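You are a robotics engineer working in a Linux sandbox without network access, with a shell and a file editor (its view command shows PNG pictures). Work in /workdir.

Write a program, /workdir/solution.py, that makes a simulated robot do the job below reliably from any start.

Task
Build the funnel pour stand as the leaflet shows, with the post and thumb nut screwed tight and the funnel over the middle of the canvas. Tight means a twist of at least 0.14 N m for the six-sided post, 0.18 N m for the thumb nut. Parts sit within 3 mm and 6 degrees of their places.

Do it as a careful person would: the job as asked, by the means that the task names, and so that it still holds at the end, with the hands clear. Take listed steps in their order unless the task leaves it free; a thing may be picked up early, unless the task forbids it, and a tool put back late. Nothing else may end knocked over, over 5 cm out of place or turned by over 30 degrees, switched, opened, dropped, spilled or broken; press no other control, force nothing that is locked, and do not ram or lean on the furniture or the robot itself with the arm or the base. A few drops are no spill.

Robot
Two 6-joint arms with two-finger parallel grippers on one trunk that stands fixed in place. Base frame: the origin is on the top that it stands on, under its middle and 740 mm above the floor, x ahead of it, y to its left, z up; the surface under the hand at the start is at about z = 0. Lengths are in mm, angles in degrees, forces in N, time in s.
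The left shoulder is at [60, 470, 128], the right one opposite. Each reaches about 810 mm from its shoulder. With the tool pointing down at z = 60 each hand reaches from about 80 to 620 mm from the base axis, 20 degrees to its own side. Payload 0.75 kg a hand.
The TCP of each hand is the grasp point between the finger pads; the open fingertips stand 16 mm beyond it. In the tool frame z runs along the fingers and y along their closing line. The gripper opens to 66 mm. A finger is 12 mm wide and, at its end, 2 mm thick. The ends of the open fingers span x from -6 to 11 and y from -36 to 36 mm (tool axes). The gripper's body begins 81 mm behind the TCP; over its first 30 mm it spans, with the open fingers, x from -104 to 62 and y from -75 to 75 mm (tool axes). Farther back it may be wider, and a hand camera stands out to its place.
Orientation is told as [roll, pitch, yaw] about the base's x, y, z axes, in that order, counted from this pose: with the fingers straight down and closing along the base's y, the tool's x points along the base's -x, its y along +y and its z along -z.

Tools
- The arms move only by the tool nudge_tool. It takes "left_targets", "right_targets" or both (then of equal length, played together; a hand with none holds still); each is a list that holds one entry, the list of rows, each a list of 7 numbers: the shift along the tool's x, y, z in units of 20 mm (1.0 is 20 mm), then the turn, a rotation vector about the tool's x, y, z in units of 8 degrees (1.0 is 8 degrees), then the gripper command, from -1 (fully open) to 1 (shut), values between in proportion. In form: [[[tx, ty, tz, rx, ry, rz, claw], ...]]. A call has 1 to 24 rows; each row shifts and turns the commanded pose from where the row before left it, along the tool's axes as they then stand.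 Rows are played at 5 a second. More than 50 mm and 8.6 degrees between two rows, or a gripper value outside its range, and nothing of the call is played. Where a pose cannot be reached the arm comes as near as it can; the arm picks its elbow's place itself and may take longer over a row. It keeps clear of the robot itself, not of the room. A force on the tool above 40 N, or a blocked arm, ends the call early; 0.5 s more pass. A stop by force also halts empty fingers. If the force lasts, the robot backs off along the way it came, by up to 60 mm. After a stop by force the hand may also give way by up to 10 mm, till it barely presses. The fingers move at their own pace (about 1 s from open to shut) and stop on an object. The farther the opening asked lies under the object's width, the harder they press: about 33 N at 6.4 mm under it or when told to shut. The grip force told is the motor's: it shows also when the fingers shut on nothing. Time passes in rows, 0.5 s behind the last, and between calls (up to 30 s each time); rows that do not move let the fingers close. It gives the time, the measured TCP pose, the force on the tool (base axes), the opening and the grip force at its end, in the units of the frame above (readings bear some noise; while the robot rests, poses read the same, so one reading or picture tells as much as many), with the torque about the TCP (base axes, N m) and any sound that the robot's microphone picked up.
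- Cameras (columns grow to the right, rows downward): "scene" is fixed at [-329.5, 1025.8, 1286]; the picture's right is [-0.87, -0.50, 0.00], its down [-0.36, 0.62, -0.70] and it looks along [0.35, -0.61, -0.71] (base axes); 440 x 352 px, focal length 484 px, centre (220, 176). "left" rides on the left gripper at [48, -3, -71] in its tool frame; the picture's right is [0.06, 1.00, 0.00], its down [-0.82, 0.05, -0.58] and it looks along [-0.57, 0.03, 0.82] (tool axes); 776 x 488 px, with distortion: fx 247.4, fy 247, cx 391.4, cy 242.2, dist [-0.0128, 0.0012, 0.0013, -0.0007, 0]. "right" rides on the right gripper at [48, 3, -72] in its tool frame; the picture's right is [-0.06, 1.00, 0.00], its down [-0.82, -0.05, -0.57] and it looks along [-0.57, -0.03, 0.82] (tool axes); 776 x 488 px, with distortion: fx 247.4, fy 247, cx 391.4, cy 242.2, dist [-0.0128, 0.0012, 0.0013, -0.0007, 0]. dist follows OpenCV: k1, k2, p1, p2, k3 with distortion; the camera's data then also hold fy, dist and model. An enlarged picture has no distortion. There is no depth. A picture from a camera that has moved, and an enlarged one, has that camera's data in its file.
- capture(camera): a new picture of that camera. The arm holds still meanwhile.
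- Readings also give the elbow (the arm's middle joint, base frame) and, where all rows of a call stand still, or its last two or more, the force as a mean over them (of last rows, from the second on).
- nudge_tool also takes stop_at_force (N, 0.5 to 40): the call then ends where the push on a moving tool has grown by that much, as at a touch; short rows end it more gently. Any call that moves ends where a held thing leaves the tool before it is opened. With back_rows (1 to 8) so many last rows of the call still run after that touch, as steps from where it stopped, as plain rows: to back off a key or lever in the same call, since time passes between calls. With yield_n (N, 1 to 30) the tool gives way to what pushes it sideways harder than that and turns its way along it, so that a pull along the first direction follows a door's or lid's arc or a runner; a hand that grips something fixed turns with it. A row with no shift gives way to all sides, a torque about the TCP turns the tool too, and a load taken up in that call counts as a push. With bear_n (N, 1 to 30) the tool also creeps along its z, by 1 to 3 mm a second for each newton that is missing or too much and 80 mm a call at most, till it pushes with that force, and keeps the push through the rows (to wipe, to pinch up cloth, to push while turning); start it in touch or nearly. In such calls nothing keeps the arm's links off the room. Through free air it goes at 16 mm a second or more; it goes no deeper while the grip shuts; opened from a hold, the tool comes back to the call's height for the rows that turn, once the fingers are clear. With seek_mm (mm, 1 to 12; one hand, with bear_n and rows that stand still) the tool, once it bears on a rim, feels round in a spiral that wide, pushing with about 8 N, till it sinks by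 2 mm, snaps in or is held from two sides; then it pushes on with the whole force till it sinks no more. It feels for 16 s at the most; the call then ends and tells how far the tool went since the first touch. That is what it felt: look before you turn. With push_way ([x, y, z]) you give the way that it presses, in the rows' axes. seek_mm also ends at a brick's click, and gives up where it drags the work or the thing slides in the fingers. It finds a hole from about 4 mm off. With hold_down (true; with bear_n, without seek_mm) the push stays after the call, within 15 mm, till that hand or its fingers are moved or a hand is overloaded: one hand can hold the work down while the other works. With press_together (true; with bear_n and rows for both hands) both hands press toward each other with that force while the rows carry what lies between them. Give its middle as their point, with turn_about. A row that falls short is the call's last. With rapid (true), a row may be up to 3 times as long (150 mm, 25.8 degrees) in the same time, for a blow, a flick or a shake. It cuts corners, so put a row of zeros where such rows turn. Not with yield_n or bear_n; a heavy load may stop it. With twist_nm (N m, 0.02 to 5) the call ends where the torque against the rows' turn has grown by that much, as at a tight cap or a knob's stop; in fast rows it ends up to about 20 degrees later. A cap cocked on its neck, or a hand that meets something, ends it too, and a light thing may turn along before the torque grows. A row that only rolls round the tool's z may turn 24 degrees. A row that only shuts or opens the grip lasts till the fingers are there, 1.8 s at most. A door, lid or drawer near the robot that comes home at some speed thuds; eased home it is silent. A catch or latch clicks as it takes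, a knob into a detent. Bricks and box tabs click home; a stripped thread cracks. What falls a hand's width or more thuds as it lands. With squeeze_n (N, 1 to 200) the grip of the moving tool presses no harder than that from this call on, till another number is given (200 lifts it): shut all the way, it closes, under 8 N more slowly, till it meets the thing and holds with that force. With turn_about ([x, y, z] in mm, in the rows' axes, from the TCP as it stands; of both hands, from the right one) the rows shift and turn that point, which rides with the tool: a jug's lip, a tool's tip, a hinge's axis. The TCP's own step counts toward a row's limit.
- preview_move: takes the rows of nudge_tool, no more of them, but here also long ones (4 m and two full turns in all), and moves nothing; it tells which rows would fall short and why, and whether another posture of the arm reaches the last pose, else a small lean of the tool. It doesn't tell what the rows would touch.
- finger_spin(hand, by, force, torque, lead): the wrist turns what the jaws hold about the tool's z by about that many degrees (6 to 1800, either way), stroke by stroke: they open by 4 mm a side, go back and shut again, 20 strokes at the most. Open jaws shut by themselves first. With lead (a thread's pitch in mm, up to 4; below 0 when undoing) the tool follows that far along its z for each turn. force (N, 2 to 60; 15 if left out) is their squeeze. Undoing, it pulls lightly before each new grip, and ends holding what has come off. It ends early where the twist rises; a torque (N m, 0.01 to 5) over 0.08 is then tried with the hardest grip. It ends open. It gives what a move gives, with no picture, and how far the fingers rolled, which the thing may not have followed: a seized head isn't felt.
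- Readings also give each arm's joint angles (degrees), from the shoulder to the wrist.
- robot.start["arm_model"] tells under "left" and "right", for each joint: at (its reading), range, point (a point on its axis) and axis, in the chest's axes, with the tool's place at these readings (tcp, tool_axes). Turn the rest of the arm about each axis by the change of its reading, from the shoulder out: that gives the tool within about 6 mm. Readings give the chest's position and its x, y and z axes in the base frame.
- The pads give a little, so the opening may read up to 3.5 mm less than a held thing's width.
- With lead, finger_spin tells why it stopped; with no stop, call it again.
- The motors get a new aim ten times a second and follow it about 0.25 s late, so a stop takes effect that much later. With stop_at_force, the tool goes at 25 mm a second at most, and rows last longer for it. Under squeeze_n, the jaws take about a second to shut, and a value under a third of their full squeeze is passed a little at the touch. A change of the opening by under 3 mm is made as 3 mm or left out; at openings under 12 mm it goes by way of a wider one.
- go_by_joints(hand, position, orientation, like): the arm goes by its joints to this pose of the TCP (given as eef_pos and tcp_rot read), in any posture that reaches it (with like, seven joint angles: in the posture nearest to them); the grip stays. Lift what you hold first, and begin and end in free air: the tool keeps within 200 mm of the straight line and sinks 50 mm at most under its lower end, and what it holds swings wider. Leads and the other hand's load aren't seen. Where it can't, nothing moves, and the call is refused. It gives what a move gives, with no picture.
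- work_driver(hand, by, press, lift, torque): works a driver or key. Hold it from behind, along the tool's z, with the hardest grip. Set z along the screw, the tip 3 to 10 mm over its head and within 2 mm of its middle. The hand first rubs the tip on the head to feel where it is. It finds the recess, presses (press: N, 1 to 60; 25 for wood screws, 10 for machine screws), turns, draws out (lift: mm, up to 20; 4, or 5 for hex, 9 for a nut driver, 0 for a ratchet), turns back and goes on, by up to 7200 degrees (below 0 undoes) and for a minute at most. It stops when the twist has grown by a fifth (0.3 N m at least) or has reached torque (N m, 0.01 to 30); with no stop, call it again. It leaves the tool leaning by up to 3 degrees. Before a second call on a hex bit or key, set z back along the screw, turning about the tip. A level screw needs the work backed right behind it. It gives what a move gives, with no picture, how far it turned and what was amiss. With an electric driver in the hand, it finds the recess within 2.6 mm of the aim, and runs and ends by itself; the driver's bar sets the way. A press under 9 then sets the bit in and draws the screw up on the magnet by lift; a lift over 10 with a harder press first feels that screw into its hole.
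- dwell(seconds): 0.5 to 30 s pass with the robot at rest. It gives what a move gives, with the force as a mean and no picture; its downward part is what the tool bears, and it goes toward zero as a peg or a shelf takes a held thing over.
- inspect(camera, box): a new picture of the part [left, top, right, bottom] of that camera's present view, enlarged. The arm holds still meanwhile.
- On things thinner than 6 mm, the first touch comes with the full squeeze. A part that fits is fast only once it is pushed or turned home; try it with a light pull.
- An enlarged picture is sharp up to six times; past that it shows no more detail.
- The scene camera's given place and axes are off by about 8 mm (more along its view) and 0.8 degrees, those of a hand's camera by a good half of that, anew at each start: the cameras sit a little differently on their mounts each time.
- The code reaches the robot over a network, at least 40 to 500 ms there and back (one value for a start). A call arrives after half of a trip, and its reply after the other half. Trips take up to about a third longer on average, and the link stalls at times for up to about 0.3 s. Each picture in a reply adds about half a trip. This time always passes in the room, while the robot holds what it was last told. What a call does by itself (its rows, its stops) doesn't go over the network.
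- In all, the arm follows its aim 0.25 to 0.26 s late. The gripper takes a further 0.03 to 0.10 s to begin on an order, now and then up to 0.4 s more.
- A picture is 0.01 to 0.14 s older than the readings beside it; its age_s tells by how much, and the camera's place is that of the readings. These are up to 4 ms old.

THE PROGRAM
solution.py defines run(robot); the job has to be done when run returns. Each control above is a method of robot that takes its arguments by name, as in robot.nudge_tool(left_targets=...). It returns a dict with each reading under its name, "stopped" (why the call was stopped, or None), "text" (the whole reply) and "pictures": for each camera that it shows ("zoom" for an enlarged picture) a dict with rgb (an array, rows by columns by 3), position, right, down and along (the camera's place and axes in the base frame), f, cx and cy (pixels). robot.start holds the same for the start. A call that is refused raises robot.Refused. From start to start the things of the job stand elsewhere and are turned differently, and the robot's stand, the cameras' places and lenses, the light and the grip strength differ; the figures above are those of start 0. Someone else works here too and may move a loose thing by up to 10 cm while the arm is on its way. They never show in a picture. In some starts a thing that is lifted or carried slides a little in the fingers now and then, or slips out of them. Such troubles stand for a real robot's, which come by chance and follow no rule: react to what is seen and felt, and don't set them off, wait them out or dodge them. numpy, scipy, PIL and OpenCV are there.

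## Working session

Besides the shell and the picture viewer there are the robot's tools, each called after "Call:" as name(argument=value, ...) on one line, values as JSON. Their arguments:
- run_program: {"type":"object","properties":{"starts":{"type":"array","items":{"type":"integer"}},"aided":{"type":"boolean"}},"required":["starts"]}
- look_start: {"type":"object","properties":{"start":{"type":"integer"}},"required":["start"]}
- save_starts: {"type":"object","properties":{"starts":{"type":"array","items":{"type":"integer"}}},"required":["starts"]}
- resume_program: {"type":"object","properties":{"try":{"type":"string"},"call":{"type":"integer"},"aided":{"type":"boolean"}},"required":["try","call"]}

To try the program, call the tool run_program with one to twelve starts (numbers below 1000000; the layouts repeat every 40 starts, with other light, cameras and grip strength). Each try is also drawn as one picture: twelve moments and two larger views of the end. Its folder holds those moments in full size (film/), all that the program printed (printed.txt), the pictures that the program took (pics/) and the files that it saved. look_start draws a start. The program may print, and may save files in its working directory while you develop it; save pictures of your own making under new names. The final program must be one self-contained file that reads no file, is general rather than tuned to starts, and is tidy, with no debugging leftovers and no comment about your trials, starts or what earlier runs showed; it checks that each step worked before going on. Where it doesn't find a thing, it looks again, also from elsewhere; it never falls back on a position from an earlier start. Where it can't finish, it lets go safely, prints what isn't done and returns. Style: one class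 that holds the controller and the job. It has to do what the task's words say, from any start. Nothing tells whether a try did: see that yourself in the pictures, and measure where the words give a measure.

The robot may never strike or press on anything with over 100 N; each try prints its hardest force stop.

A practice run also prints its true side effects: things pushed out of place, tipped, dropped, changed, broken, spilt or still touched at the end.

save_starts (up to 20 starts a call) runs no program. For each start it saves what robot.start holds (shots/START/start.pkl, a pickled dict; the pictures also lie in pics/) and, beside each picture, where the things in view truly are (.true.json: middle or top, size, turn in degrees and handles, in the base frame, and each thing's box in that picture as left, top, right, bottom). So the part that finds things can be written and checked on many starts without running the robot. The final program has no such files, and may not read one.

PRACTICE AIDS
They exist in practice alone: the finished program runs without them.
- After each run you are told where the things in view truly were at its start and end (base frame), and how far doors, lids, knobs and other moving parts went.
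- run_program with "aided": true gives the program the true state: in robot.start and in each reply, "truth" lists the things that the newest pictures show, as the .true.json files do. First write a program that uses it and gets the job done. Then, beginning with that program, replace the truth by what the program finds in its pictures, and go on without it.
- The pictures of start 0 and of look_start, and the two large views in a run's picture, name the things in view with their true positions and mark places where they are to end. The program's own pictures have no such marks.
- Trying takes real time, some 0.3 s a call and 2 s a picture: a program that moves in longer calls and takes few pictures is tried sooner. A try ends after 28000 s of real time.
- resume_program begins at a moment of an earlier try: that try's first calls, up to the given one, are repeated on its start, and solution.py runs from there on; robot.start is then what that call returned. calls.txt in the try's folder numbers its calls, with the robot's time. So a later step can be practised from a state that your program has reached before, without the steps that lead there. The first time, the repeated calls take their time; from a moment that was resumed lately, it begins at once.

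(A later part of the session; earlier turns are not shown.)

```bash
cd /workdir; wc -l src/*; cat src/m_control.py | sed -n 1,400p
```

```text
  214 src/a_geometry.py
  110 src/b_shapes.py
   99 src/c_parts.py
  175 src/d_vision.py
  193 src/e_find.py
  372 src/f_plan.py
  741 src/m_control.py
 1904 total


# ---------------------------------------------------------------- the controller and the job

PARTS = ["canvas", "funnel", "ring arm", "divider", "nut", "sleeve"] + 4 * ["riser"]
# What a part is put on, the point of that which it aims at, and the part's pose from there in the pan's axes.
SEATS = {"canvas": ("pan", MIDDLE, shift(30 * Z)), "post": ("pan", STUD, np.eye(4)),
         "sleeve": ("post", 151 * Z, shift(-83 * Z)), "ring arm": ("post", 151 * Z, shift(-33 * Z) @ turn(Z, -82)),
         "nut": ("post", 151 * Z, shift(-13 * Z)), "funnel": ("ring arm", 105 * X, shift(-42 * Z)),
         "divider": ("funnel", 74 * Z, shift(-21 * Z))}
SURVEY = [(0, 0, 0, 0, 420), (-110, -20, 10, -20, 340), (-80, 0, 110, -10, 330), (30, 20, 70, 0, 340),
          (110, 10, -10, 20, 360), (0, -20, -100, 15, 350), (70, -170, -60, 15, 340), (-40, -230, -120, 20, 350),
          (-20, -240, -10, 5, 340)]
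LEAD = np.array([9, 4, 4, 3, 3, 3])
FIRM, TIGHT = 0.22, 0.29


class Setback(Exception):
    """A step went wrong. It may be tried again from a fresh look."""


def check(good, trouble):
    if not good:
        raise Setback(trouble)
    return good


class FunnelStand:
    def __init__(self, robot):
        self.robot = robot
        self.left, self.right = self.arms = [make_arm(robot.start, hand) for hand in ("left", "right")]
        self.fixtures, self.parts, self.pan = [], [], None
        self.cloths = np.zeros((0, 3))
        self.note(robot.start)

    # ------------------------------------------------------------ what is where

    def things(self, *but):
        """Everything known on the table, but for these and for what the hands hold."""
        but = [*but, *(arm.held for arm in self.arms)]
        return [thing for thing in [*self.fixtures, self.pan, *self.parts] if thing and all(thing is not b for b in but)]

    def blockers(self, *but):
        held = [arm.held for arm in self.arms if arm.held and all(arm.held is not b for b in but)]
        return [thing for thing in self.things(*but) if thing.name != "board"] + held

    def scene(self, *but):
        return make_scene(self.things(*but), np.vstack([self.cloths, ROBOT]))

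    def named(self, name):
        return next(thing for thing in [*self.fixtures, self.pan, *self.parts] if thing.name == name)

    def arm_for(self, point):
        return min(self.arms, key=lambda arm: length(arm.shoulder - point))

    def over(self, base):
        """A board or the pan, and the things on it."""
        into, size = inverse(base.pose), base.shape.corners.max(0)
        return [thing for thing in self.things() if (abs(apply(into, middle_of(thing))) < size)[:2].all()]

    def carry(self, base, pose):
        """Takes a board or the pan to have that pose, and the things on it to have gone along."""
        move = pose @ inverse(base.pose)
        for thing in self.over(base):
            thing.pose = pose if thing is base else move @ thing.pose

    # ------------------------------------------------------------ moving

    def note(self, reply):
        self.reading = reply
        for arm in self.arms:
            arm.q = told_joints(arm, read_pose(reply, arm.hand))
            arm.gap = reply[arm.hand + "_finger_gap"]
            arm.tool = true_tool(arm, arm.q)
            if arm.held:
                arm.held.pose = arm.tool @ arm.grip

    def send(self, arm, moves, **options):
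        """Plays the rows; tells why the robot stopped short, if it did."""
        rows = [[*(move[:3] / 20).tolist(), *(move[3:] / 8).tolist(), float(arm.claw)] for move in moves]
        self.note(self.robot.nudge_tool(**{arm.hand + "_targets": [rows]}, **options))
        stopped = self.reading["stopped"]
        if stopped:
            arm.play = -joint_slack(arm, arm.q)[0]
        if "left the tool" in str(stopped) or arm.held and arm.gap < arm.width - 8:
            part, arm.held = arm.held, None
            if part:
                part.pose = shift((FLOOR - apply(part.pose, part.skin)[:, 2].min()) * Z) @ part.pose
            raise Setback(f"the {arm.hand} hand lost its hold")
        return stopped

    def follow(self, arm, path, touching=False):
        """Leads the joints through a list of angles, ahead of them by their sag and by the play of their friction."""
        path = np.vstack([arm.q, path])
        sag, most = joint_slack(arm, path)
        plays = [arm.play]
        for step, limit in zip(np.diff(path, axis=0), most[1:]):
            play, way = np.clip(plays[-1], -limit, limit), np.sign(step)
            plays.append(play + (way * limit - play) * ramp(abs(step), 0, 0.08))
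        poses = told_tool(arm, path + plays + sag)
        moves = []
        for move in inverse(poses[:-1]) @ poses[1:]:
            count = 1 + int(max(length(move[:3, 3]) / 48, length(twist_of(move)[3:]) / 8.3))
            parts = np.array([motion(twist_of(move) * k / count) for k in range(count + 1)])
            moves += [twist_of(part) for part in inverse(parts[:-1]) @ parts[1:]]
        for first in range(0, len(moves), 24):
            stopped = self.send(arm, moves[first:first + 24])
            if stopped:
                check(touching, f"the {arm.hand} arm was stopped: {stopped}")
                return
        arm.play = path[-1] + plays[-1] - arm.q
        if not touching:
            sliding = way * (arm.q - path[max(0, len(path) - 4)]) > 0.1
            arm.play = np.where(sliding, way * limit, np.clip(arm.play, -limit, limit))

    def glide(self, arm, goal, stride=12, touching=False):
        """Moves the tool in a straight line, by about that many mm a row."""
        move = twist_of(inverse(arm.tool) @ goal)
        count = 2 + int(max(length(move[:3]) / stride, length(move[3:]) / min(stride, 6)))
        path = joints_for(arm, np.array([between(arm.tool, goal, (k + 1) / count) for k in range(count)]))
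        check(abs(np.diff([arm.q, *path], axis=0)).max() < 40 and leeway(arm, path[-1]) > -4, "a pose is out of reach")
        self.follow(arm, path, touching)

    def settle(self, arm, goal, within=0.8):
        for _ in range(4):
            if length(twist_of(inverse(arm.tool) @ goal) * [1, 1, 0.5, 0.8, 0.8, 0.5]) < within:
                break
            self.glide(arm, goal)
            check(length((arm.tool - goal)[:3, 3]) < 14, f"something is in the {arm.hand} hand's way")

    def sweep(self, arm, corners):
        """Moves the joints together, from one set of angles to the next."""
        path, pace = [arm.q], (18, 5) if arm.held else (30, 6.5)
        for corner in corners:
            poses = told_tool(arm, np.linspace(path[-1], corner, 21))
            moves = np.array([twist_of(move) for move in inverse(poses[:-1]) @ poses[1:]])
            count = 1 + int(20 * (length(moves.reshape(-1, 2, 3)) / pace).max())
            path += [*np.linspace(path[-1], corner, count + 1)[1:], corner]
        self.follow(arm, path[1:])

    def travel(self, arm, goal):
        """Goes to a pose in free air by a way that is clear, the other arm having made room."""
        for other in self.arms:
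            if other is not arm:
                self.park(other)
        arm.parked = False
        self.sweep(arm, check(route(arm, self.scene(), goal), "there is no free way"))

    def park(self, arm):
        if not arm.parked:
            self.sweep(arm, check(route(arm, self.scene(), tool_pose((200, arm.side * 350, 260))), "there is no free way"))
            arm.parked = True

    def set_gap(self, arm, gap, squeeze=200):
        if arm.claw != 1 - gap / 33:
            arm.claw = 1 - gap / 33
            self.send(arm, np.zeros((2, 6)), squeeze_n=squeeze)

    def back_off(self, arm, by=45):
        """Draws the hand back along its fingers, as far as the arm reaches."""
        self.glide(arm, within_reach(arm, arm.tool @ shift(-by * Z), 0), 8)

    def release(self, arm, gap):
        """Lets go, to that opening or as much wider as there is room for, and draws back."""
        arm.held = None
        self.glide(arm, arm.tool)
        self.set_gap(arm, widest_gap(self.scene(), arm.tool, gap))
        self.back_off(arm)

    def roll(self, arm, degrees, **options):
        """Turns the wrist alone; tells why it stopped short, if it did."""
        count = int(np.clip(abs(degrees) / 5, 1, 24))
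        return self.send(arm, count * [np.r_[0, 0, 0, 0, 0, degrees / count]], **options)

    # ------------------------------------------------------------ looking

    def look(self, arm, thing=None, below=0):
        """The hand's picture and, if a thing is given, an enlarged one of it, or of its hub and so much under that."""
        self.note(self.robot.dwell(seconds=0.5))
        views = [make_view(self.robot.capture(camera=arm.hand)["pictures"][arm.hand], arm, self.reading)]
        if thing:
            corners = thing.shape.corners[length(thing.shape.corners[:, :2]) < (35 if below else np.inf)]
            margins = np.vstack([14 * STAR, 12 * STAR - below * Z])
            pixels = project(views[0], apply(thing.pose, corners)[:, None] + margins).reshape(-1, 2)
            box = np.clip([pixels.min(0), pixels.max(0)], 0, views[0].size).round().astype(int)
            if 8 < np.ptp(box, axis=0).min() and np.ptp(box, axis=0).max() < 420:
                reply = self.robot.inspect(camera=arm.hand, box=box.ravel().tolist())
                views.append(make_view(reply["pictures"]["zoom"], arm, self.reading))
        return views

    def look_round(self, point, distance, count, thing=None):
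        """Pictures of a place from several sides."""
        arm, views = self.arm_for(point), []
        for _ in range(count):
            eyes = [view.eye for view in views[::-1]]
            self.travel(arm, plan_sight(arm, self.scene(), self.blockers(thing), point, distance, eyes))
            self.set_gap(arm, OPEN)
            views += self.look(arm, thing)
        return views

    def scan(self, arm):
        """Looks over the arm's side of the table, and learns the arm's errors from the board that lies there."""
        board, views = make_thing("board", shift((330, arm.side * 265, 0))), []
        set_errors(arm, np.zeros(18))
        arm.parked = False
        for x, y, yaw, lean, distance in SURVEY:
            tool = sight(arm, board.pose[:3, 3] + (x, arm.side * y, 0), arm.side * yaw, lean, distance)
            self.sweep(arm, [joints_for(arm, within_reach(arm, tool))])
            views += self.look(arm)
            arm.tint = find_tint(views)
            if len(views) == 1:
                board.pose = find_flat("board", views, [], [(180, 500), sorted(arm.side * np.array([100, 450]))])
            calibrate([arm], [board], views, (40, 30, 20, 10, 6) if len(views) < 5 else (15, 6))
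            self.note(self.reading)
        self.sweep(arm, [joints_for(arm, tool_pose((200, arm.side * 350, 260)))])
        return board, views

    def survey(self):
        """Finds out how the arms truly stand, and where everything is."""
        self.fixtures, self.parts, self.pan = [], [], None
        self.park(self.left)
        (funnel_board, views), (riser_board, more) = self.scan(self.right), self.scan(self.left)
        views, boards = views + more, [funnel_board, riser_board]
        centre = (funnel_board.pose + riser_board.pose)[:2, 3] / 2
        tray = make_thing("tray", find_flat("tray", views, [], centre[:, None] + [(-150, 120), (-70, 70)]))
        calibrate(self.arms, [*boards, tray], views, (25, 15, 10, 6, 4, 3, 2, 1.5, 1.5))
        self.note(self.reading)
        check(min(support(mark, views, [])[0] for mark in (*boards, tray)) > 0.45, "the boards and the pan aren't found")
        near = best_views(views, middle_of(tray), [])
        self.pan = make_thing("pan", max(tray.pose @ turn(Z, steps(0, 270, 90)),
                                         key=lambda pose: support(make_thing("pegs", pose), near, [])[0]))
        self.pan_yaw = heading(self.pan.pose[:3, 0])
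        leaflets = [make_thing("leaflet", shift([*centre + (270, y), 0])) for y in steps(-60, 60, 30)]
        for leaflet in leaflets:
            fit(leaflet, views, [], FLAT, 25)
        leaflet = max(leaflets, key=lambda leaflet: sum(support(leaflet, views, [])))
        self.fixtures = [*boards, leaflet, make_thing("block", riser_board.pose @ shift((-40, 0, 6))),
                         make_thing("holder", funnel_board.pose @ shift((75, 60, 6))),
                         make_thing("peg", funnel_board.pose @ shift((90, -22, 6))),
                         make_thing("peg", funnel_board.pose @ shift((90, -80, 6)))]
        self.cloths = find_cloths(views)
        homes = [riser_board if name in ("riser", "canvas") else funnel_board for name in PARTS]
        loose = [make_thing(name, home.pose @ shift(-300 * Z), SEATS.get(name)) for name, home in zip(PARTS, homes)]
        self.parts = [*loose, make_thing("post", self.fixtures[-1].pose, SEATS["post"])]
        for part, home in zip(loose, homes):
            own = [view for view in views if view.arm is self.arm_for(middle_of(home))]
            if not self.detect(part, own, middle_of(home), 220, 0.3):
                self.search(part)

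    def detect(self, part, views, point, radius, least=0.42, poses=()):
        """Looks for the part in these views, within that radius of the point; tells whether it is found."""
        blockers, area = self.blockers(part), point[:2, None] + [-radius, radius]
        masks = blockers + [make_thing("cover", self.pan.pose)] * (part.name in ("riser", "canvas", "post"))
        seated = radius > 50 and part.seat and self.named(part.seat[0]).built
        poses = [*poses, self.entry_of(part)] if seated else poses
        levels = [0] + [48] * any(other.name == "canvas" and other.built for other in self.parts)
        levels += [140] if seated and part.name == "divider" else []
        spots = [spot for level in levels for spot in likely_spots(part.name, views, masks, area, level, 1 + (radius > 50) * 2)]
        found = find(part.name, views, blockers, spots, poses)
        if found and found.score[0] > least:
            part.pose = tidied(found)
            return True
        return False

    def search(self, part):
        """Looks for a part that isn't where it was: first near there, then all over the table."""
        part.built = False
        last = np.clip(middle_of(part), (180, -420, 15), (430, 420, 15))
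        for point in [last, *sorted(grid((200, 400), (-380, -130, 130, 380), [15]).reshape(-1, 3), key=lambda p: length(p - last))]:
            if self.detect(part, self.look_round(point, 280, 3), point, 190):
                return
        raise Setback(f"the {part.name} isn't to be found")

    def study(self, part):
        """Measures a part's pose from two sides, and follows up any neighbour that has moved."""
        for _ in range(3):
            views = self.look_round(middle_of(part), 130 + 1.3 * part.shape.radius, 2, part)
            if length(middle_of(part)[:2] - self.pan.pose[:2, 3]) < 120:
                self.track_pan(views)
            if self.detect(part, views, middle_of(part), 25, poses=[part.pose]):
                break
            if not self.detect(part, views, middle_of(part), 130):
                self.search(part)
        else:
            raise Setback(f"the {part.name} can't be made out")
        for other in self.parts:
            if other is not part and not other.built and gone(other, views, self.blockers(other)):
                if not self.detect(other, views, middle_of(other), 130, poses=[other.pose]):
                    self.detect(other, self.look_round(middle_of(other), 280, 2), middle_of(other), 130, poses=[other.pose])

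    def gauge(self, *parts):
        """Measures built parts finely against the pan, in one look from above, taking them to be level."""
        views = self.look_round(middle_of(parts[0]), 130 + 1.3 * parts[0].shape.radius, 1, parts[0])
        steady = self.track_pan(views)
        for part in parts:
            level = shift([*part.pose[:2, 3], self.seat_of(part)[2, 3]]) @ turn(Z, heading(part.pose[:3, 0]))
            seen = refit(make_thing(part.name, level), views, self.blockers(part), (1.5, 1.5, 0.5, 0.1, 0.1, 1.5), 7)
            if steady and seen.score[0] > 0.45:
                part.pose = seen.pose
            else:
                self.study(part)

    def track_pan(self, views):
        """Fits the pan to these views; tells whether they bear it out."""
        level = make_thing("pan", shift(self.pan.pose[:3, 3] * [1, 1, 0]) @ turn(Z, heading(self.pan.pose[:3, 0])))
        seen = refit(level, views, self.blockers(self.pan), (2.5, 2.5, 1, 0.15, 0.15, 1), 25)
        if merit(seen) > 1.15:
            self.carry(self.pan, seen.pose)
        return merit(seen) > 1.15

    def track_base(self, part, views):
        """Fits the pan, and what the part is to be put on, to these views."""
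        base, found = self.named(part.seat[0]), self.track_pan(views)
        if base is not self.pan:
            spread, reach = ((0.7, 0.7, 0.3, 0.1, 0.1, 1), 0) if base.name == "post" else ((2, 2, 0.3, 0.2, 0.2, 1.5), 7)
            seen = refit(base, views, self.blockers(base), spread, reach)
            found = seen.score[0] > 0.4 or found and base.name == "post"
            base.pose = seen.pose if seen.score[0] > 0.4 else base.pose
        check(found, f"the {base.name} has moved")

    def study_pan(self):
        """Finds the pan anew, and follows the boards beside it."""
        for count in (1, 2, 3):
            views = self.look_round(middle_of(self.pan), 250 + 30 * count, count, self.pan)
            if not self.track_pan(views):
                pose = find_flat("tray", views, self.blockers(self.pan), self.pan.pose[:2, 3:] + [-120, 120])
                self.carry(self.pan, pose @ turn(Z, 90 * round(heading((inverse(pose) @ self.pan.pose)[:3, 0]) / 90)))
                if not self.track_pan(views):
                    continue
            for board in self.fixtures[:2]:
                seen = refit(board, views, self.blockers(), (2, 2, 0.01, 0.01, 0.01, 1), 15)
                if seen.score[0] > 0.5 and length(twist_of(inverse(board.pose) @ seen.pose)) > 2:
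                    self.carry(board, seen.pose)
            return
        raise Setback("the pan isn't to be found")

    def confirm(self, arm, part):
        """A last look, from just before the grasp, that the part is still there."""
        seen = refit(part, self.look(arm, part)[-1:], self.blockers(part), (2, 2, 0.2, 0.3, 0.3, 2))
        check(seen.score[0] > 0.42, f"the {part.name} has moved")
        part.pose = seen.pose

    def measure_grip(self, arm, views):
        """Finds how the part sits in the fingers."""
        part, blockers = arm.held, self.blockers(arm.held)
        best, most, sway = None, 0.35, min(18, 700 / part.shape.radius)
        spins = (0, 7, -7) if GRIPS.get(part.name, GRIPS["nut"]).period else (0,)
        for slide, tilt, spin in sorted(grid((0, 7, -7), (0, sway, -sway, 2 * sway, -2 * sway), spins).reshape(-1, 3), key=length):
            guess = make_thing(part.name, arm.tool @ shift(slide * Z) @ turn(Y, tilt) @ arm.grip @ turn(Z, spin))
            seek(guess, views, blockers, (2, 0.5, 2, 1.5, sway / 2.5, 3), arm.tool @ shift(9 * Z))
            score = support(guess, views, blockers)[0]
            if score > most:
                best, most = guess, score + 0.03
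            if most > 0.7:
                break
        part.pose = check(best, f"the {part.name} can't be made out in the fingers").pose
        arm.grip = inverse(arm.tool) @ part.pose

    # ------------------------------------------------------------ handling

    def take_hold(self, arm, part, width, squeeze=200):
        self.set_gap(arm, 0, squeeze)
        check(abs(arm.gap - width) < 6, f"the fingers missed the {part.name}")
        arm.held, arm.grip, arm.width = part, inverse(arm.tool) @ part.pose, arm.gap
        part.built, part.facing = False, None

    def lift(self, arm):
        """Raises the held part straight up, till it is clear of whatever it stood on or in."""
        skin, points = apply(arm.held.pose, arm.held.skin), self.scene().points
        top = points[cKDTree(skin[:, :2]).query(points[:, :2])[0] < 5, 2].max(initial=0)
        self.glide(arm, within_reach(arm, shift(np.clip(top + 10 - skin[:, 2].min(), 22, 100) * Z) @ arm.tool, 0), 6)

    def pick(self, arm, part, grasp):
        grip = GRIPS[part.name]
        self.travel(arm, part.pose @ grasp @ BACK)
        self.set_gap(arm, OPEN)
        self.confirm(arm, part)
        self.set_gap(arm, grip.wide)
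        self.settle(arm, part.pose @ grasp @ shift(-25 * Z), 1.2)
        self.glide(arm, part.pose @ grasp, 6)
        self.settle(arm, part.pose @ grasp, 1.5)
        self.take_hold(arm, part, grip.width, grip.squeeze)
        self.lift(arm)

    def seat_of(self, part):
        """Where the part belongs, given how the things under it stand."""
        base, point, pose = part.seat
        return frame(self.pan.pose[:3, :3], apply(self.named(base).pose, point)) @ pose

    def entry_of(self, part):
        """Where the part comes to rest when it is put on: on its seat, or at the start of its thread."""
        return self.seat_of(part) @ shift((THREADS[part.name].travel if part.name in THREADS else 0) * Z)

    def feel_down(self, arm, goal, level):
        """Sinks in short steps to that level over the goal, the wrist steering the part's foot; tells whether it got there."""
        heights = 7 * [np.inf] + [(arm.tool - goal)[2, 3]]
        while heights[-1] > level and heights[-8 if heights[-1] > level + 7 else -6] - heights[-1] > 1.5:
            wrist = apply(arm.tool, -arm.links[2] * Z)
            foot = arm.held.pose[:3, 3] - wrist
            miss = ((goal - arm.tool) @ arm.grip)[:3, 3] * [0.6, 0.6, 0]
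```

```bash
cd /workdir; cat src/m_control.py | sed -n 401,800p
```

```text
            self.glide(arm, shift(wrist - 1.5 * Z) @ swing(foot, foot + miss) @ shift(-wrist) @ arm.tool)
            heights.append((arm.tool - goal)[2, 3])
        return heights[-1] <= level

    def lower(self, arm, goal, mouth):
        """Lowers what the hand holds through the mouth of its seat and home; tells whether it went."""
        def height():
            return (arm.tool - goal)[2, 3]

        self.settle(arm, shift((mouth + 14) * Z) @ goal, 1.5)
        self.glide(arm, shift((mouth + 8) * Z) @ goal, 3)
        for _ in range(3):
            level = height() if self.feel_down(arm, goal, mouth - 4) else -3
            while level > -3 and height() < level + 5:
                level = min(level, height()) - 12 if height() > 14 else -3
                self.glide(arm, shift(level * Z) @ goal, 3, touching=True)
            if height() < min(4.5, mouth / 2):
                return True
            if arm.held.seat[0] not in ("pan", "post"):
                break
            before = height()
            self.send(arm, np.zeros((3, 6)), bear_n=6, seek_mm=3, push_way=(-arm.tool[2, :3]).tolist())
            miss = (arm.tool - goal)[:3, 3] * [1, 1, 0]
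            if height() > before - 1.5 or length(miss) > 5:
                break
            goal = shift(miss) @ goal
        return False

    def insert(self, arm, part, place):
        """Brings the held part over its seat, takes aim there and lowers it, a little aside if it doesn't go."""
        grip = GRIPS[part.name]
        for aside in 1.2 * np.array([0 * X, 0 * X, X, -X, Y, -Y]):
            hover = shift((grip.mouth + 18) * Z) @ tool_at_seat(place, arm.grip, self.entry_of(part), grip.period)
            if length(twist_of(inverse(arm.tool) @ hover)) > 20:
                self.travel(arm, hover)
            self.settle(arm, hover, 3)
            views = self.look(arm, part, 30)
            self.measure_grip(arm, views[-1:])
            self.track_base(part, views)
            goal = shift(aside) @ tool_at_seat(place, arm.grip, self.entry_of(part), grip.period)
            check(strain(arm, goal) + crowding(self.scene(), grip.wide, goal) < np.inf, f"the {part.name} is held askew")
            if self.lower(arm, goal, grip.mouth):
                return
            self.glide(arm, shift((goal[2, 3] + grip.mouth + 12 - arm.tool[2, 3]) * Z) @ arm.tool, 5)
        raise Setback(f"the {part.name} won't go on")

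    def set_down(self, arm, rest, place):
        """Leaves the held part at a resting pose on the table."""
        part, grip = arm.held, GRIPS[arm.held.name]
        self.travel(arm, shift(20 * Z) @ tool_at_seat(place, arm.grip, rest, grip.period))
        self.measure_grip(arm, self.look(arm, part)[-1:])
        self.glide(arm, shift(-2 * Z) @ tool_at_seat(place, arm.grip, rest, grip.period), 3, touching=True)
        self.release(arm, grip.wide)

    def shove(self, plan, pinch, rise=0):
        """Pushes something with the fingers, or pinches it, raises it so much and draws it along; tells how the hand moved.

        The joints are soft, so their aim runs ahead of them till they follow.
        """
        arm, goal = check(plan, "there is no room for the hand").arm, plan.move @ plan.tool
        self.travel(arm, plan.tool @ BACK)
        self.set_gap(arm, plan.gap)
        self.settle(arm, plan.tool @ shift(-20 * Z), 1.2)
        self.glide(arm, plan.tool, 6)
        self.settle(arm, plan.tool, 1.5)
        if pinch:
            self.set_gap(arm, 0, pinch)
        start, way = arm.tool, (goal - arm.tool)[:2, 3]
        target, aim = joints_for(arm, shift(rise * Z) @ goal), joints_for(arm, shift(3 * rise * Z) @ start)
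        for _ in range(14):
            rest = dot((goal - arm.tool)[:2, 3], unit(way))
            if rest < 0.15 + length(way) / 25:
                break
            ahead = arm.q + np.clip(aim - arm.q + (target - arm.q) * min(0.8, 22 / rest), -LEAD, LEAD)
            self.follow(arm, np.linspace(aim, ahead, 5), touching=True)
            check(arm.gap > 1, f"the {arm.hand} hand lost its hold")
            aim = arm.q if self.reading["stopped"] else ahead
        return shift((arm.tool - start)[:3, 3] * [1, 1, 0])

    def free_hands(self):
        """Sets down what the hands hold, and draws them back."""
        for arm in self.arms:
            if arm.held:
                self.lift(arm)
                rest, place = check(plan_put_aside(arm, self.scene()), "there is no room to put the part down")
                self.set_down(arm, rest, place)
            elif not arm.parked:
                self.release(arm, min(arm.gap + 20, OPEN))

    def recover(self):
        """After a setback: frees the hands, and makes sure of the pan."""
        self.free_hands()
        if self.pan:
            self.study_pan()
        if self.pan and self.pan.built:
            self.place_pan(30)

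    # ------------------------------------------------------------ the steps of the job

    def place_pan(self, slack=8):
        """Slides the pan to where both arms can work on it."""
        for _ in range(6):
            goal = plan_pan_place(self.left, self.right, self.pan, self.things(*self.over(self.pan)), self.pan_yaw)
            way = length(twist_of(inverse(self.pan.pose) @ goal) * [1, 1, 0, 0, 0, 2])
            if way < slack:
                break
            plan = plan_drag(self.arms, self.scene(self.pan), self.pan, between(self.pan.pose, goal, min(1, 90 / way)))
            self.carry(self.pan, self.shove(plan, 200, 3) @ self.pan.pose)
            self.release(plan.arm, plan.gap)
            self.study_pan()
        self.pan.built = True

    def on_seat(self, part):
        """Whether the part sits where it belongs; a threaded one anywhere along its thread."""
        miss = inverse(self.seat_of(part)) @ part.pose
        high = 2 + (THREADS[part.name].travel + GRIPS[part.name].mouth / 2 if part.name in THREADS else 1.5)
        turned = abs(wrap(heading(miss[:3, 0]), 90)) if part.name == "divider" else 0
        return length(miss[:2, 3]) < 6 and -4 < miss[2, 3] < high and angle(miss[:3, 2], Z) < 7 and turned < 4

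    def install(self, part):
        """Moves a part onto its seat, by way of a new grasp if need be."""
        for _ in range(6):
            self.study(part)
            part.built = self.on_seat(part)
            if part.built:
                return
            seat = self.entry_of(part)
            plan = check(plan_move(self.arms, self.scene(part), part, seat), f"the {part.name} can't be grasped")
            self.pick(plan.arm, part, plan.grasp)
            if plan.seat is not seat:
                self.set_down(plan.arm, plan.seat, plan.place)
                continue
            self.insert(plan.arm, part, plan.place)
            if part.name in THREADS and lean_of(plan.arm.tool) < 4:
                self.roll(plan.arm, 140 - plan.arm.q[5], twist_nm=FIRM)
            self.release(plan.arm, GRIPS[part.name].wide)
        raise Setback(f"the {part.name} doesn't stay on its seat")

    def install_riser(self, pin):
        """Puts on the pin the riser that is easiest to get at."""
        def room(riser):
            return self.scene(riser).tree.query(middle_of(riser) + 15 * Z)[0]

        loose = [part for part in self.parts if part.name == "riser" and not part.built]
        riser = max(loose, key=lambda riser: room(riser) + 1000 * (riser.seat is not None))
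        riser.seat = "pan", pin, np.eye(4)
        self.install(riser)

    def move_canvas(self, canvas):
        """Pinches the canvas at an edge, and lays it on the risers, its far edge first."""
        block = self.named("block")
        props = apply(block.pose, block.shape.corners)
        plan = check(plan_canvas(self.left, self.scene(canvas), canvas.pose, props, self.seat_of(canvas)),
                     "the canvas can't be grasped")
        arm, (_, tilt) = plan.arm, plan.pick
        self.travel(arm, shift(-4 * Z) @ canvas_stances(canvas.pose, plan.grasp, props, tilt)[0] @ BACK)
        self.set_gap(arm, OPEN)
        self.confirm(arm, canvas)
        under, holding = canvas_stances(canvas.pose, plan.grasp, props, tilt)
        self.settle(arm, shift(-4 * Z) @ under @ shift(-35 * Z), 1.5)
        self.glide(arm, shift(-4 * Z) @ under, 6)
        self.glide(arm, between(under, holding, 0.5), 4, touching=True)
        self.take_hold(arm, canvas, 17)
        arm.grip = inverse(plan.grasp)
        self.glide(arm, shift(25 * Z) @ holding, 5)
        arm.width = arm.gap

        spin, tilt = inverse(self.seat_of(canvas)) @ plan.place[0], plan.place[1]

        def stances():
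            seat = self.seat_of(canvas)
            short = shift(-8 * unit((seat @ spin @ plan.grasp)[:3, 2]))
            return canvas_stances(short @ seat @ spin, inverse(arm.grip), riser_tops(short @ seat), tilt)

        self.travel(arm, shift(22 * Z) @ stances()[1])
        views = self.look(arm)
        self.measure_grip(arm, views)
        under, holding = stances()
        self.settle(arm, shift(10 * Z) @ holding, 1.2)
        self.glide(arm, holding, 3, touching=True)
        arm.held = None
        self.set_gap(arm, OPEN)
        self.glide(arm, under, 3)
        self.glide(arm, shift(-5 * Z) @ under, 3)
        self.back_off(arm)
        canvas.pose = self.seat_of(canvas)

    def install_canvas(self, slack=0.8):
        """Lays the canvas on the risers, if it isn't there, and centres it."""
        canvas = self.named("canvas")
        for _ in range(4):
            if not canvas.built:
                self.study(canvas)
            if self.on_risers(canvas) and self.centre_canvas(canvas, slack):
                return
            self.move_canvas(canvas)
        raise Setback("the canvas doesn't stay on the risers")

    def on_risers(self, canvas):
        miss = (canvas.pose - self.seat_of(canvas))[:3, 3]
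        canvas.built = length(miss[:2]) < 30 and abs(miss[2]) < 4
        return canvas.built

    def centre_canvas(self, canvas, slack):
        """Nudges the canvas till it is centred and square; tells whether it is still on the risers.

        A push that fell short is made that much longer the next time.
        """
        beyond, side = np.zeros(4), None
        for attempt in range(12):
            self.gauge(canvas)
            if not self.on_risers(canvas):
                return False
            seat = self.seat_of(canvas)
            canvas.pose = canvas.pose @ turn(Z, 180 * round(heading((inverse(seat) @ canvas.pose)[:3, 0]) / 180))
            miss, gaps = twist_of(inverse(seat) @ canvas.pose), standing_out(canvas.pose, seat)
            if length(miss[:2]) < slack + attempt / 8 and abs(miss[5]) < 2:
                return True
            if side is not None:
                beyond[side] += np.clip(0.8 * gaps[side].mean(), -2, 2)
            side = gaps.max(1).argmax()
            plan = plan_push(self.arms, self.scene(canvas), seat @ SIDES[side], gaps[side].max() + 6, beyond[side])
            self.shove(plan, 0)
            canvas.pose = shift(gaps[side].mean() * unit(plan.move[:3, 3])) @ canvas.pose
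            self.release(plan.arm, plan.gap)
        raise Setback("the canvas won't come to its place")

    def snug(self, arm):
        """Turns the wrist on in small steps till it bears the twist of a tight part; tells whether it came near that."""
        start, twists_felt = arm.q[5], [0]
        while twists_felt[-1] < TIGHT and arm.q[5] < start + 25 and len(twists_felt) < 20:
            self.send(arm, np.outer([1, 0, 0, 0], [0, 0, 0, 0, 0, 0.5 + 5 * (TIGHT - twists_felt[-1])]))
            twists_felt.append(-dot(self.reading[arm.hand + "_wrist_torque"], arm.tool[:3, 2]))
        return max(twists_felt) > TIGHT - 0.04

    def tighten(self, part):
        """Screws a part down stroke by stroke till it is tight. The fingers open while they still bear the twist."""
        thread, grip, home = THREADS[part.name], GRIPS[part.name], self.seat_of(part)
        above, near = np.clip(part.pose[2, 3] - home[2, 3], 0, thread.travel), part.facing is not None
        facings = (part.facing if near else heading(part.pose[:3, 0])) + np.arange(0, 360, thread.flats)
        tools = shift(home[:3, 3]) @ turn(Z, facings) @ grip.plain
        arm = min(self.arms, key=lambda arm: length(arm.shoulder - home[:3, 3]) - 25 * (arm is self.right))
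        tool = tools[abs(joints_for(arm, tools)[:, 5] + 125).argmin()]
        self.travel(arm, within_reach(arm, shift((above + 25) * Z) @ tool, 0))
        self.set_gap(arm, 48)
        for _ in range(int(2 * 360 * thread.travel / thread.pitch / thread.stroke)):
            self.settle(arm, shift(above * Z) @ tool)
            self.set_gap(arm, 0)
            check(abs(arm.gap - grip.width) < 6, f"the fingers missed the {part.name}")
            start = arm.q[5]
            tight = (near or self.roll(arm, thread.stroke, twist_nm=FIRM)) and self.snug(arm)
            facing, near = heading(arm.tool[:3, 0]), False
            self.set_gap(arm, 48)
            if tight:
                part.pose, part.facing = shift(home[:3, 3]) @ turn(Z, facing), facing
                self.release(arm, 48)
                return
            above = max(above - (arm.q[5] - start) / 360 * thread.pitch, 0)
            self.glide(arm, shift(5 * Z) @ arm.tool)
            self.roll(arm, -thread.flats * round((arm.q[5] + 125) / thread.flats))
            tool = shift(home[:3, 3]) @ turn(Z, heading(arm.tool[:3, 0]) + 180) @ grip.plain
        raise Setback(f"the {part.name} doesn't come tight")

    def screw_on(self, part):
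        self.install(part)
        self.tighten(part)
        self.study(part)
        check(abs((part.pose - self.seat_of(part))[2, 3]) < 2.5, f"the {part.name} isn't down")

    def ring_offset(self):
        """By how much the ring, or the funnel in it, is turned anticlockwise from over the canvas's middle."""
        ring, funnel, canvas = map(self.named, ("ring arm", "funnel", "canvas"))
        self.gauge(ring, *[funnel] * funnel.built)
        foot = self.seat_of(ring)[:3, 3]
        centre = funnel.pose[:3, 3] - ring.pose[:3, 3] if funnel.built else ring.pose[:3, 0]
        return wrap(heading(centre) - heading((canvas.pose + self.seat_of(canvas))[:3, 3] / 2 - foot))

    def centre_ring(self, slack):
        """Turns the ring arm till its ring, or the funnel in it, is over the canvas's middle.

        A clockwise turn keeps the nut tight. After one the other way, tightening the nut drags the arm back a bit.
        """
        ring = self.named("ring arm")
        riders = [thing for thing in map(self.named, ("ring arm", "funnel", "divider")) if thing.built]
        for attempt in range(6):
            offset = self.ring_offset()
            if abs(offset) < slack + attempt / 10:
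                return
            move = turn_about(ring.pose[:3, 3], Z, 8 * (offset < 0) + 0.3 - offset)
            plan = plan_ring_turn(self.arms, self.scene(*riders), ring.pose, 20 if len(riders) > 1 else 5, move)
            self.shove(plan, 15)
            for rider in riders:
                rider.pose = move @ rider.pose
            self.release(plan.arm, plan.gap)
            self.tighten(self.named("nut"))
        raise Setback("the ring arm won't come over the canvas's middle")

    def look_over(self):
        """A last check of what can shift, and the mending of it."""
        self.install_canvas(1.6)
        self.centre_ring(0.9)
        self.install(self.named("divider"))

    def withdraw(self):
        check(not any(arm.held for arm in self.arms), "a hand isn't free")
        for arm in self.arms:
            self.park(arm)

    def persist(self, step, mend):
        """Tries a step several times, mending things in between; tells whether it succeeded."""
        for attempt in range(8):
            try:
                if attempt:
                    mend()
                step()
                return True
            except (Setback, self.robot.Refused) as trouble:
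                print("Setback:", trouble)
        return False

    def build(self):
        part = self.named
        todo = [("finding the parts", self.survey), ("placing the pan", self.place_pan),
                *((f"riser {k + 1}", lambda k=k: self.install_riser(PINS[k])) for k in range(4)),
                ("the canvas", self.install_canvas),
                ("the post", lambda: self.screw_on(part("post"))),
                ("the sleeve", lambda: self.install(part("sleeve"))),
                ("the ring arm", lambda: self.install(part("ring arm"))),
                ("the thumb nut", lambda: self.screw_on(part("nut"))),
                ("the ring arm's turn", lambda: self.centre_ring(0.5)),
                ("the funnel", lambda: self.install(part("funnel"))),
                ("the divider", lambda: self.install(part("divider"))),
                ("the last check", self.look_over)]
        while todo and self.persist(todo[0][1], self.recover):
            todo.pop(0)
        self.persist(self.withdraw, self.free_hands)
        print("Not done: " + ", ".join(what for what, _ in todo) if todo else "The stand is built.")


def run(robot):
    FunnelStand(robot).build()
```

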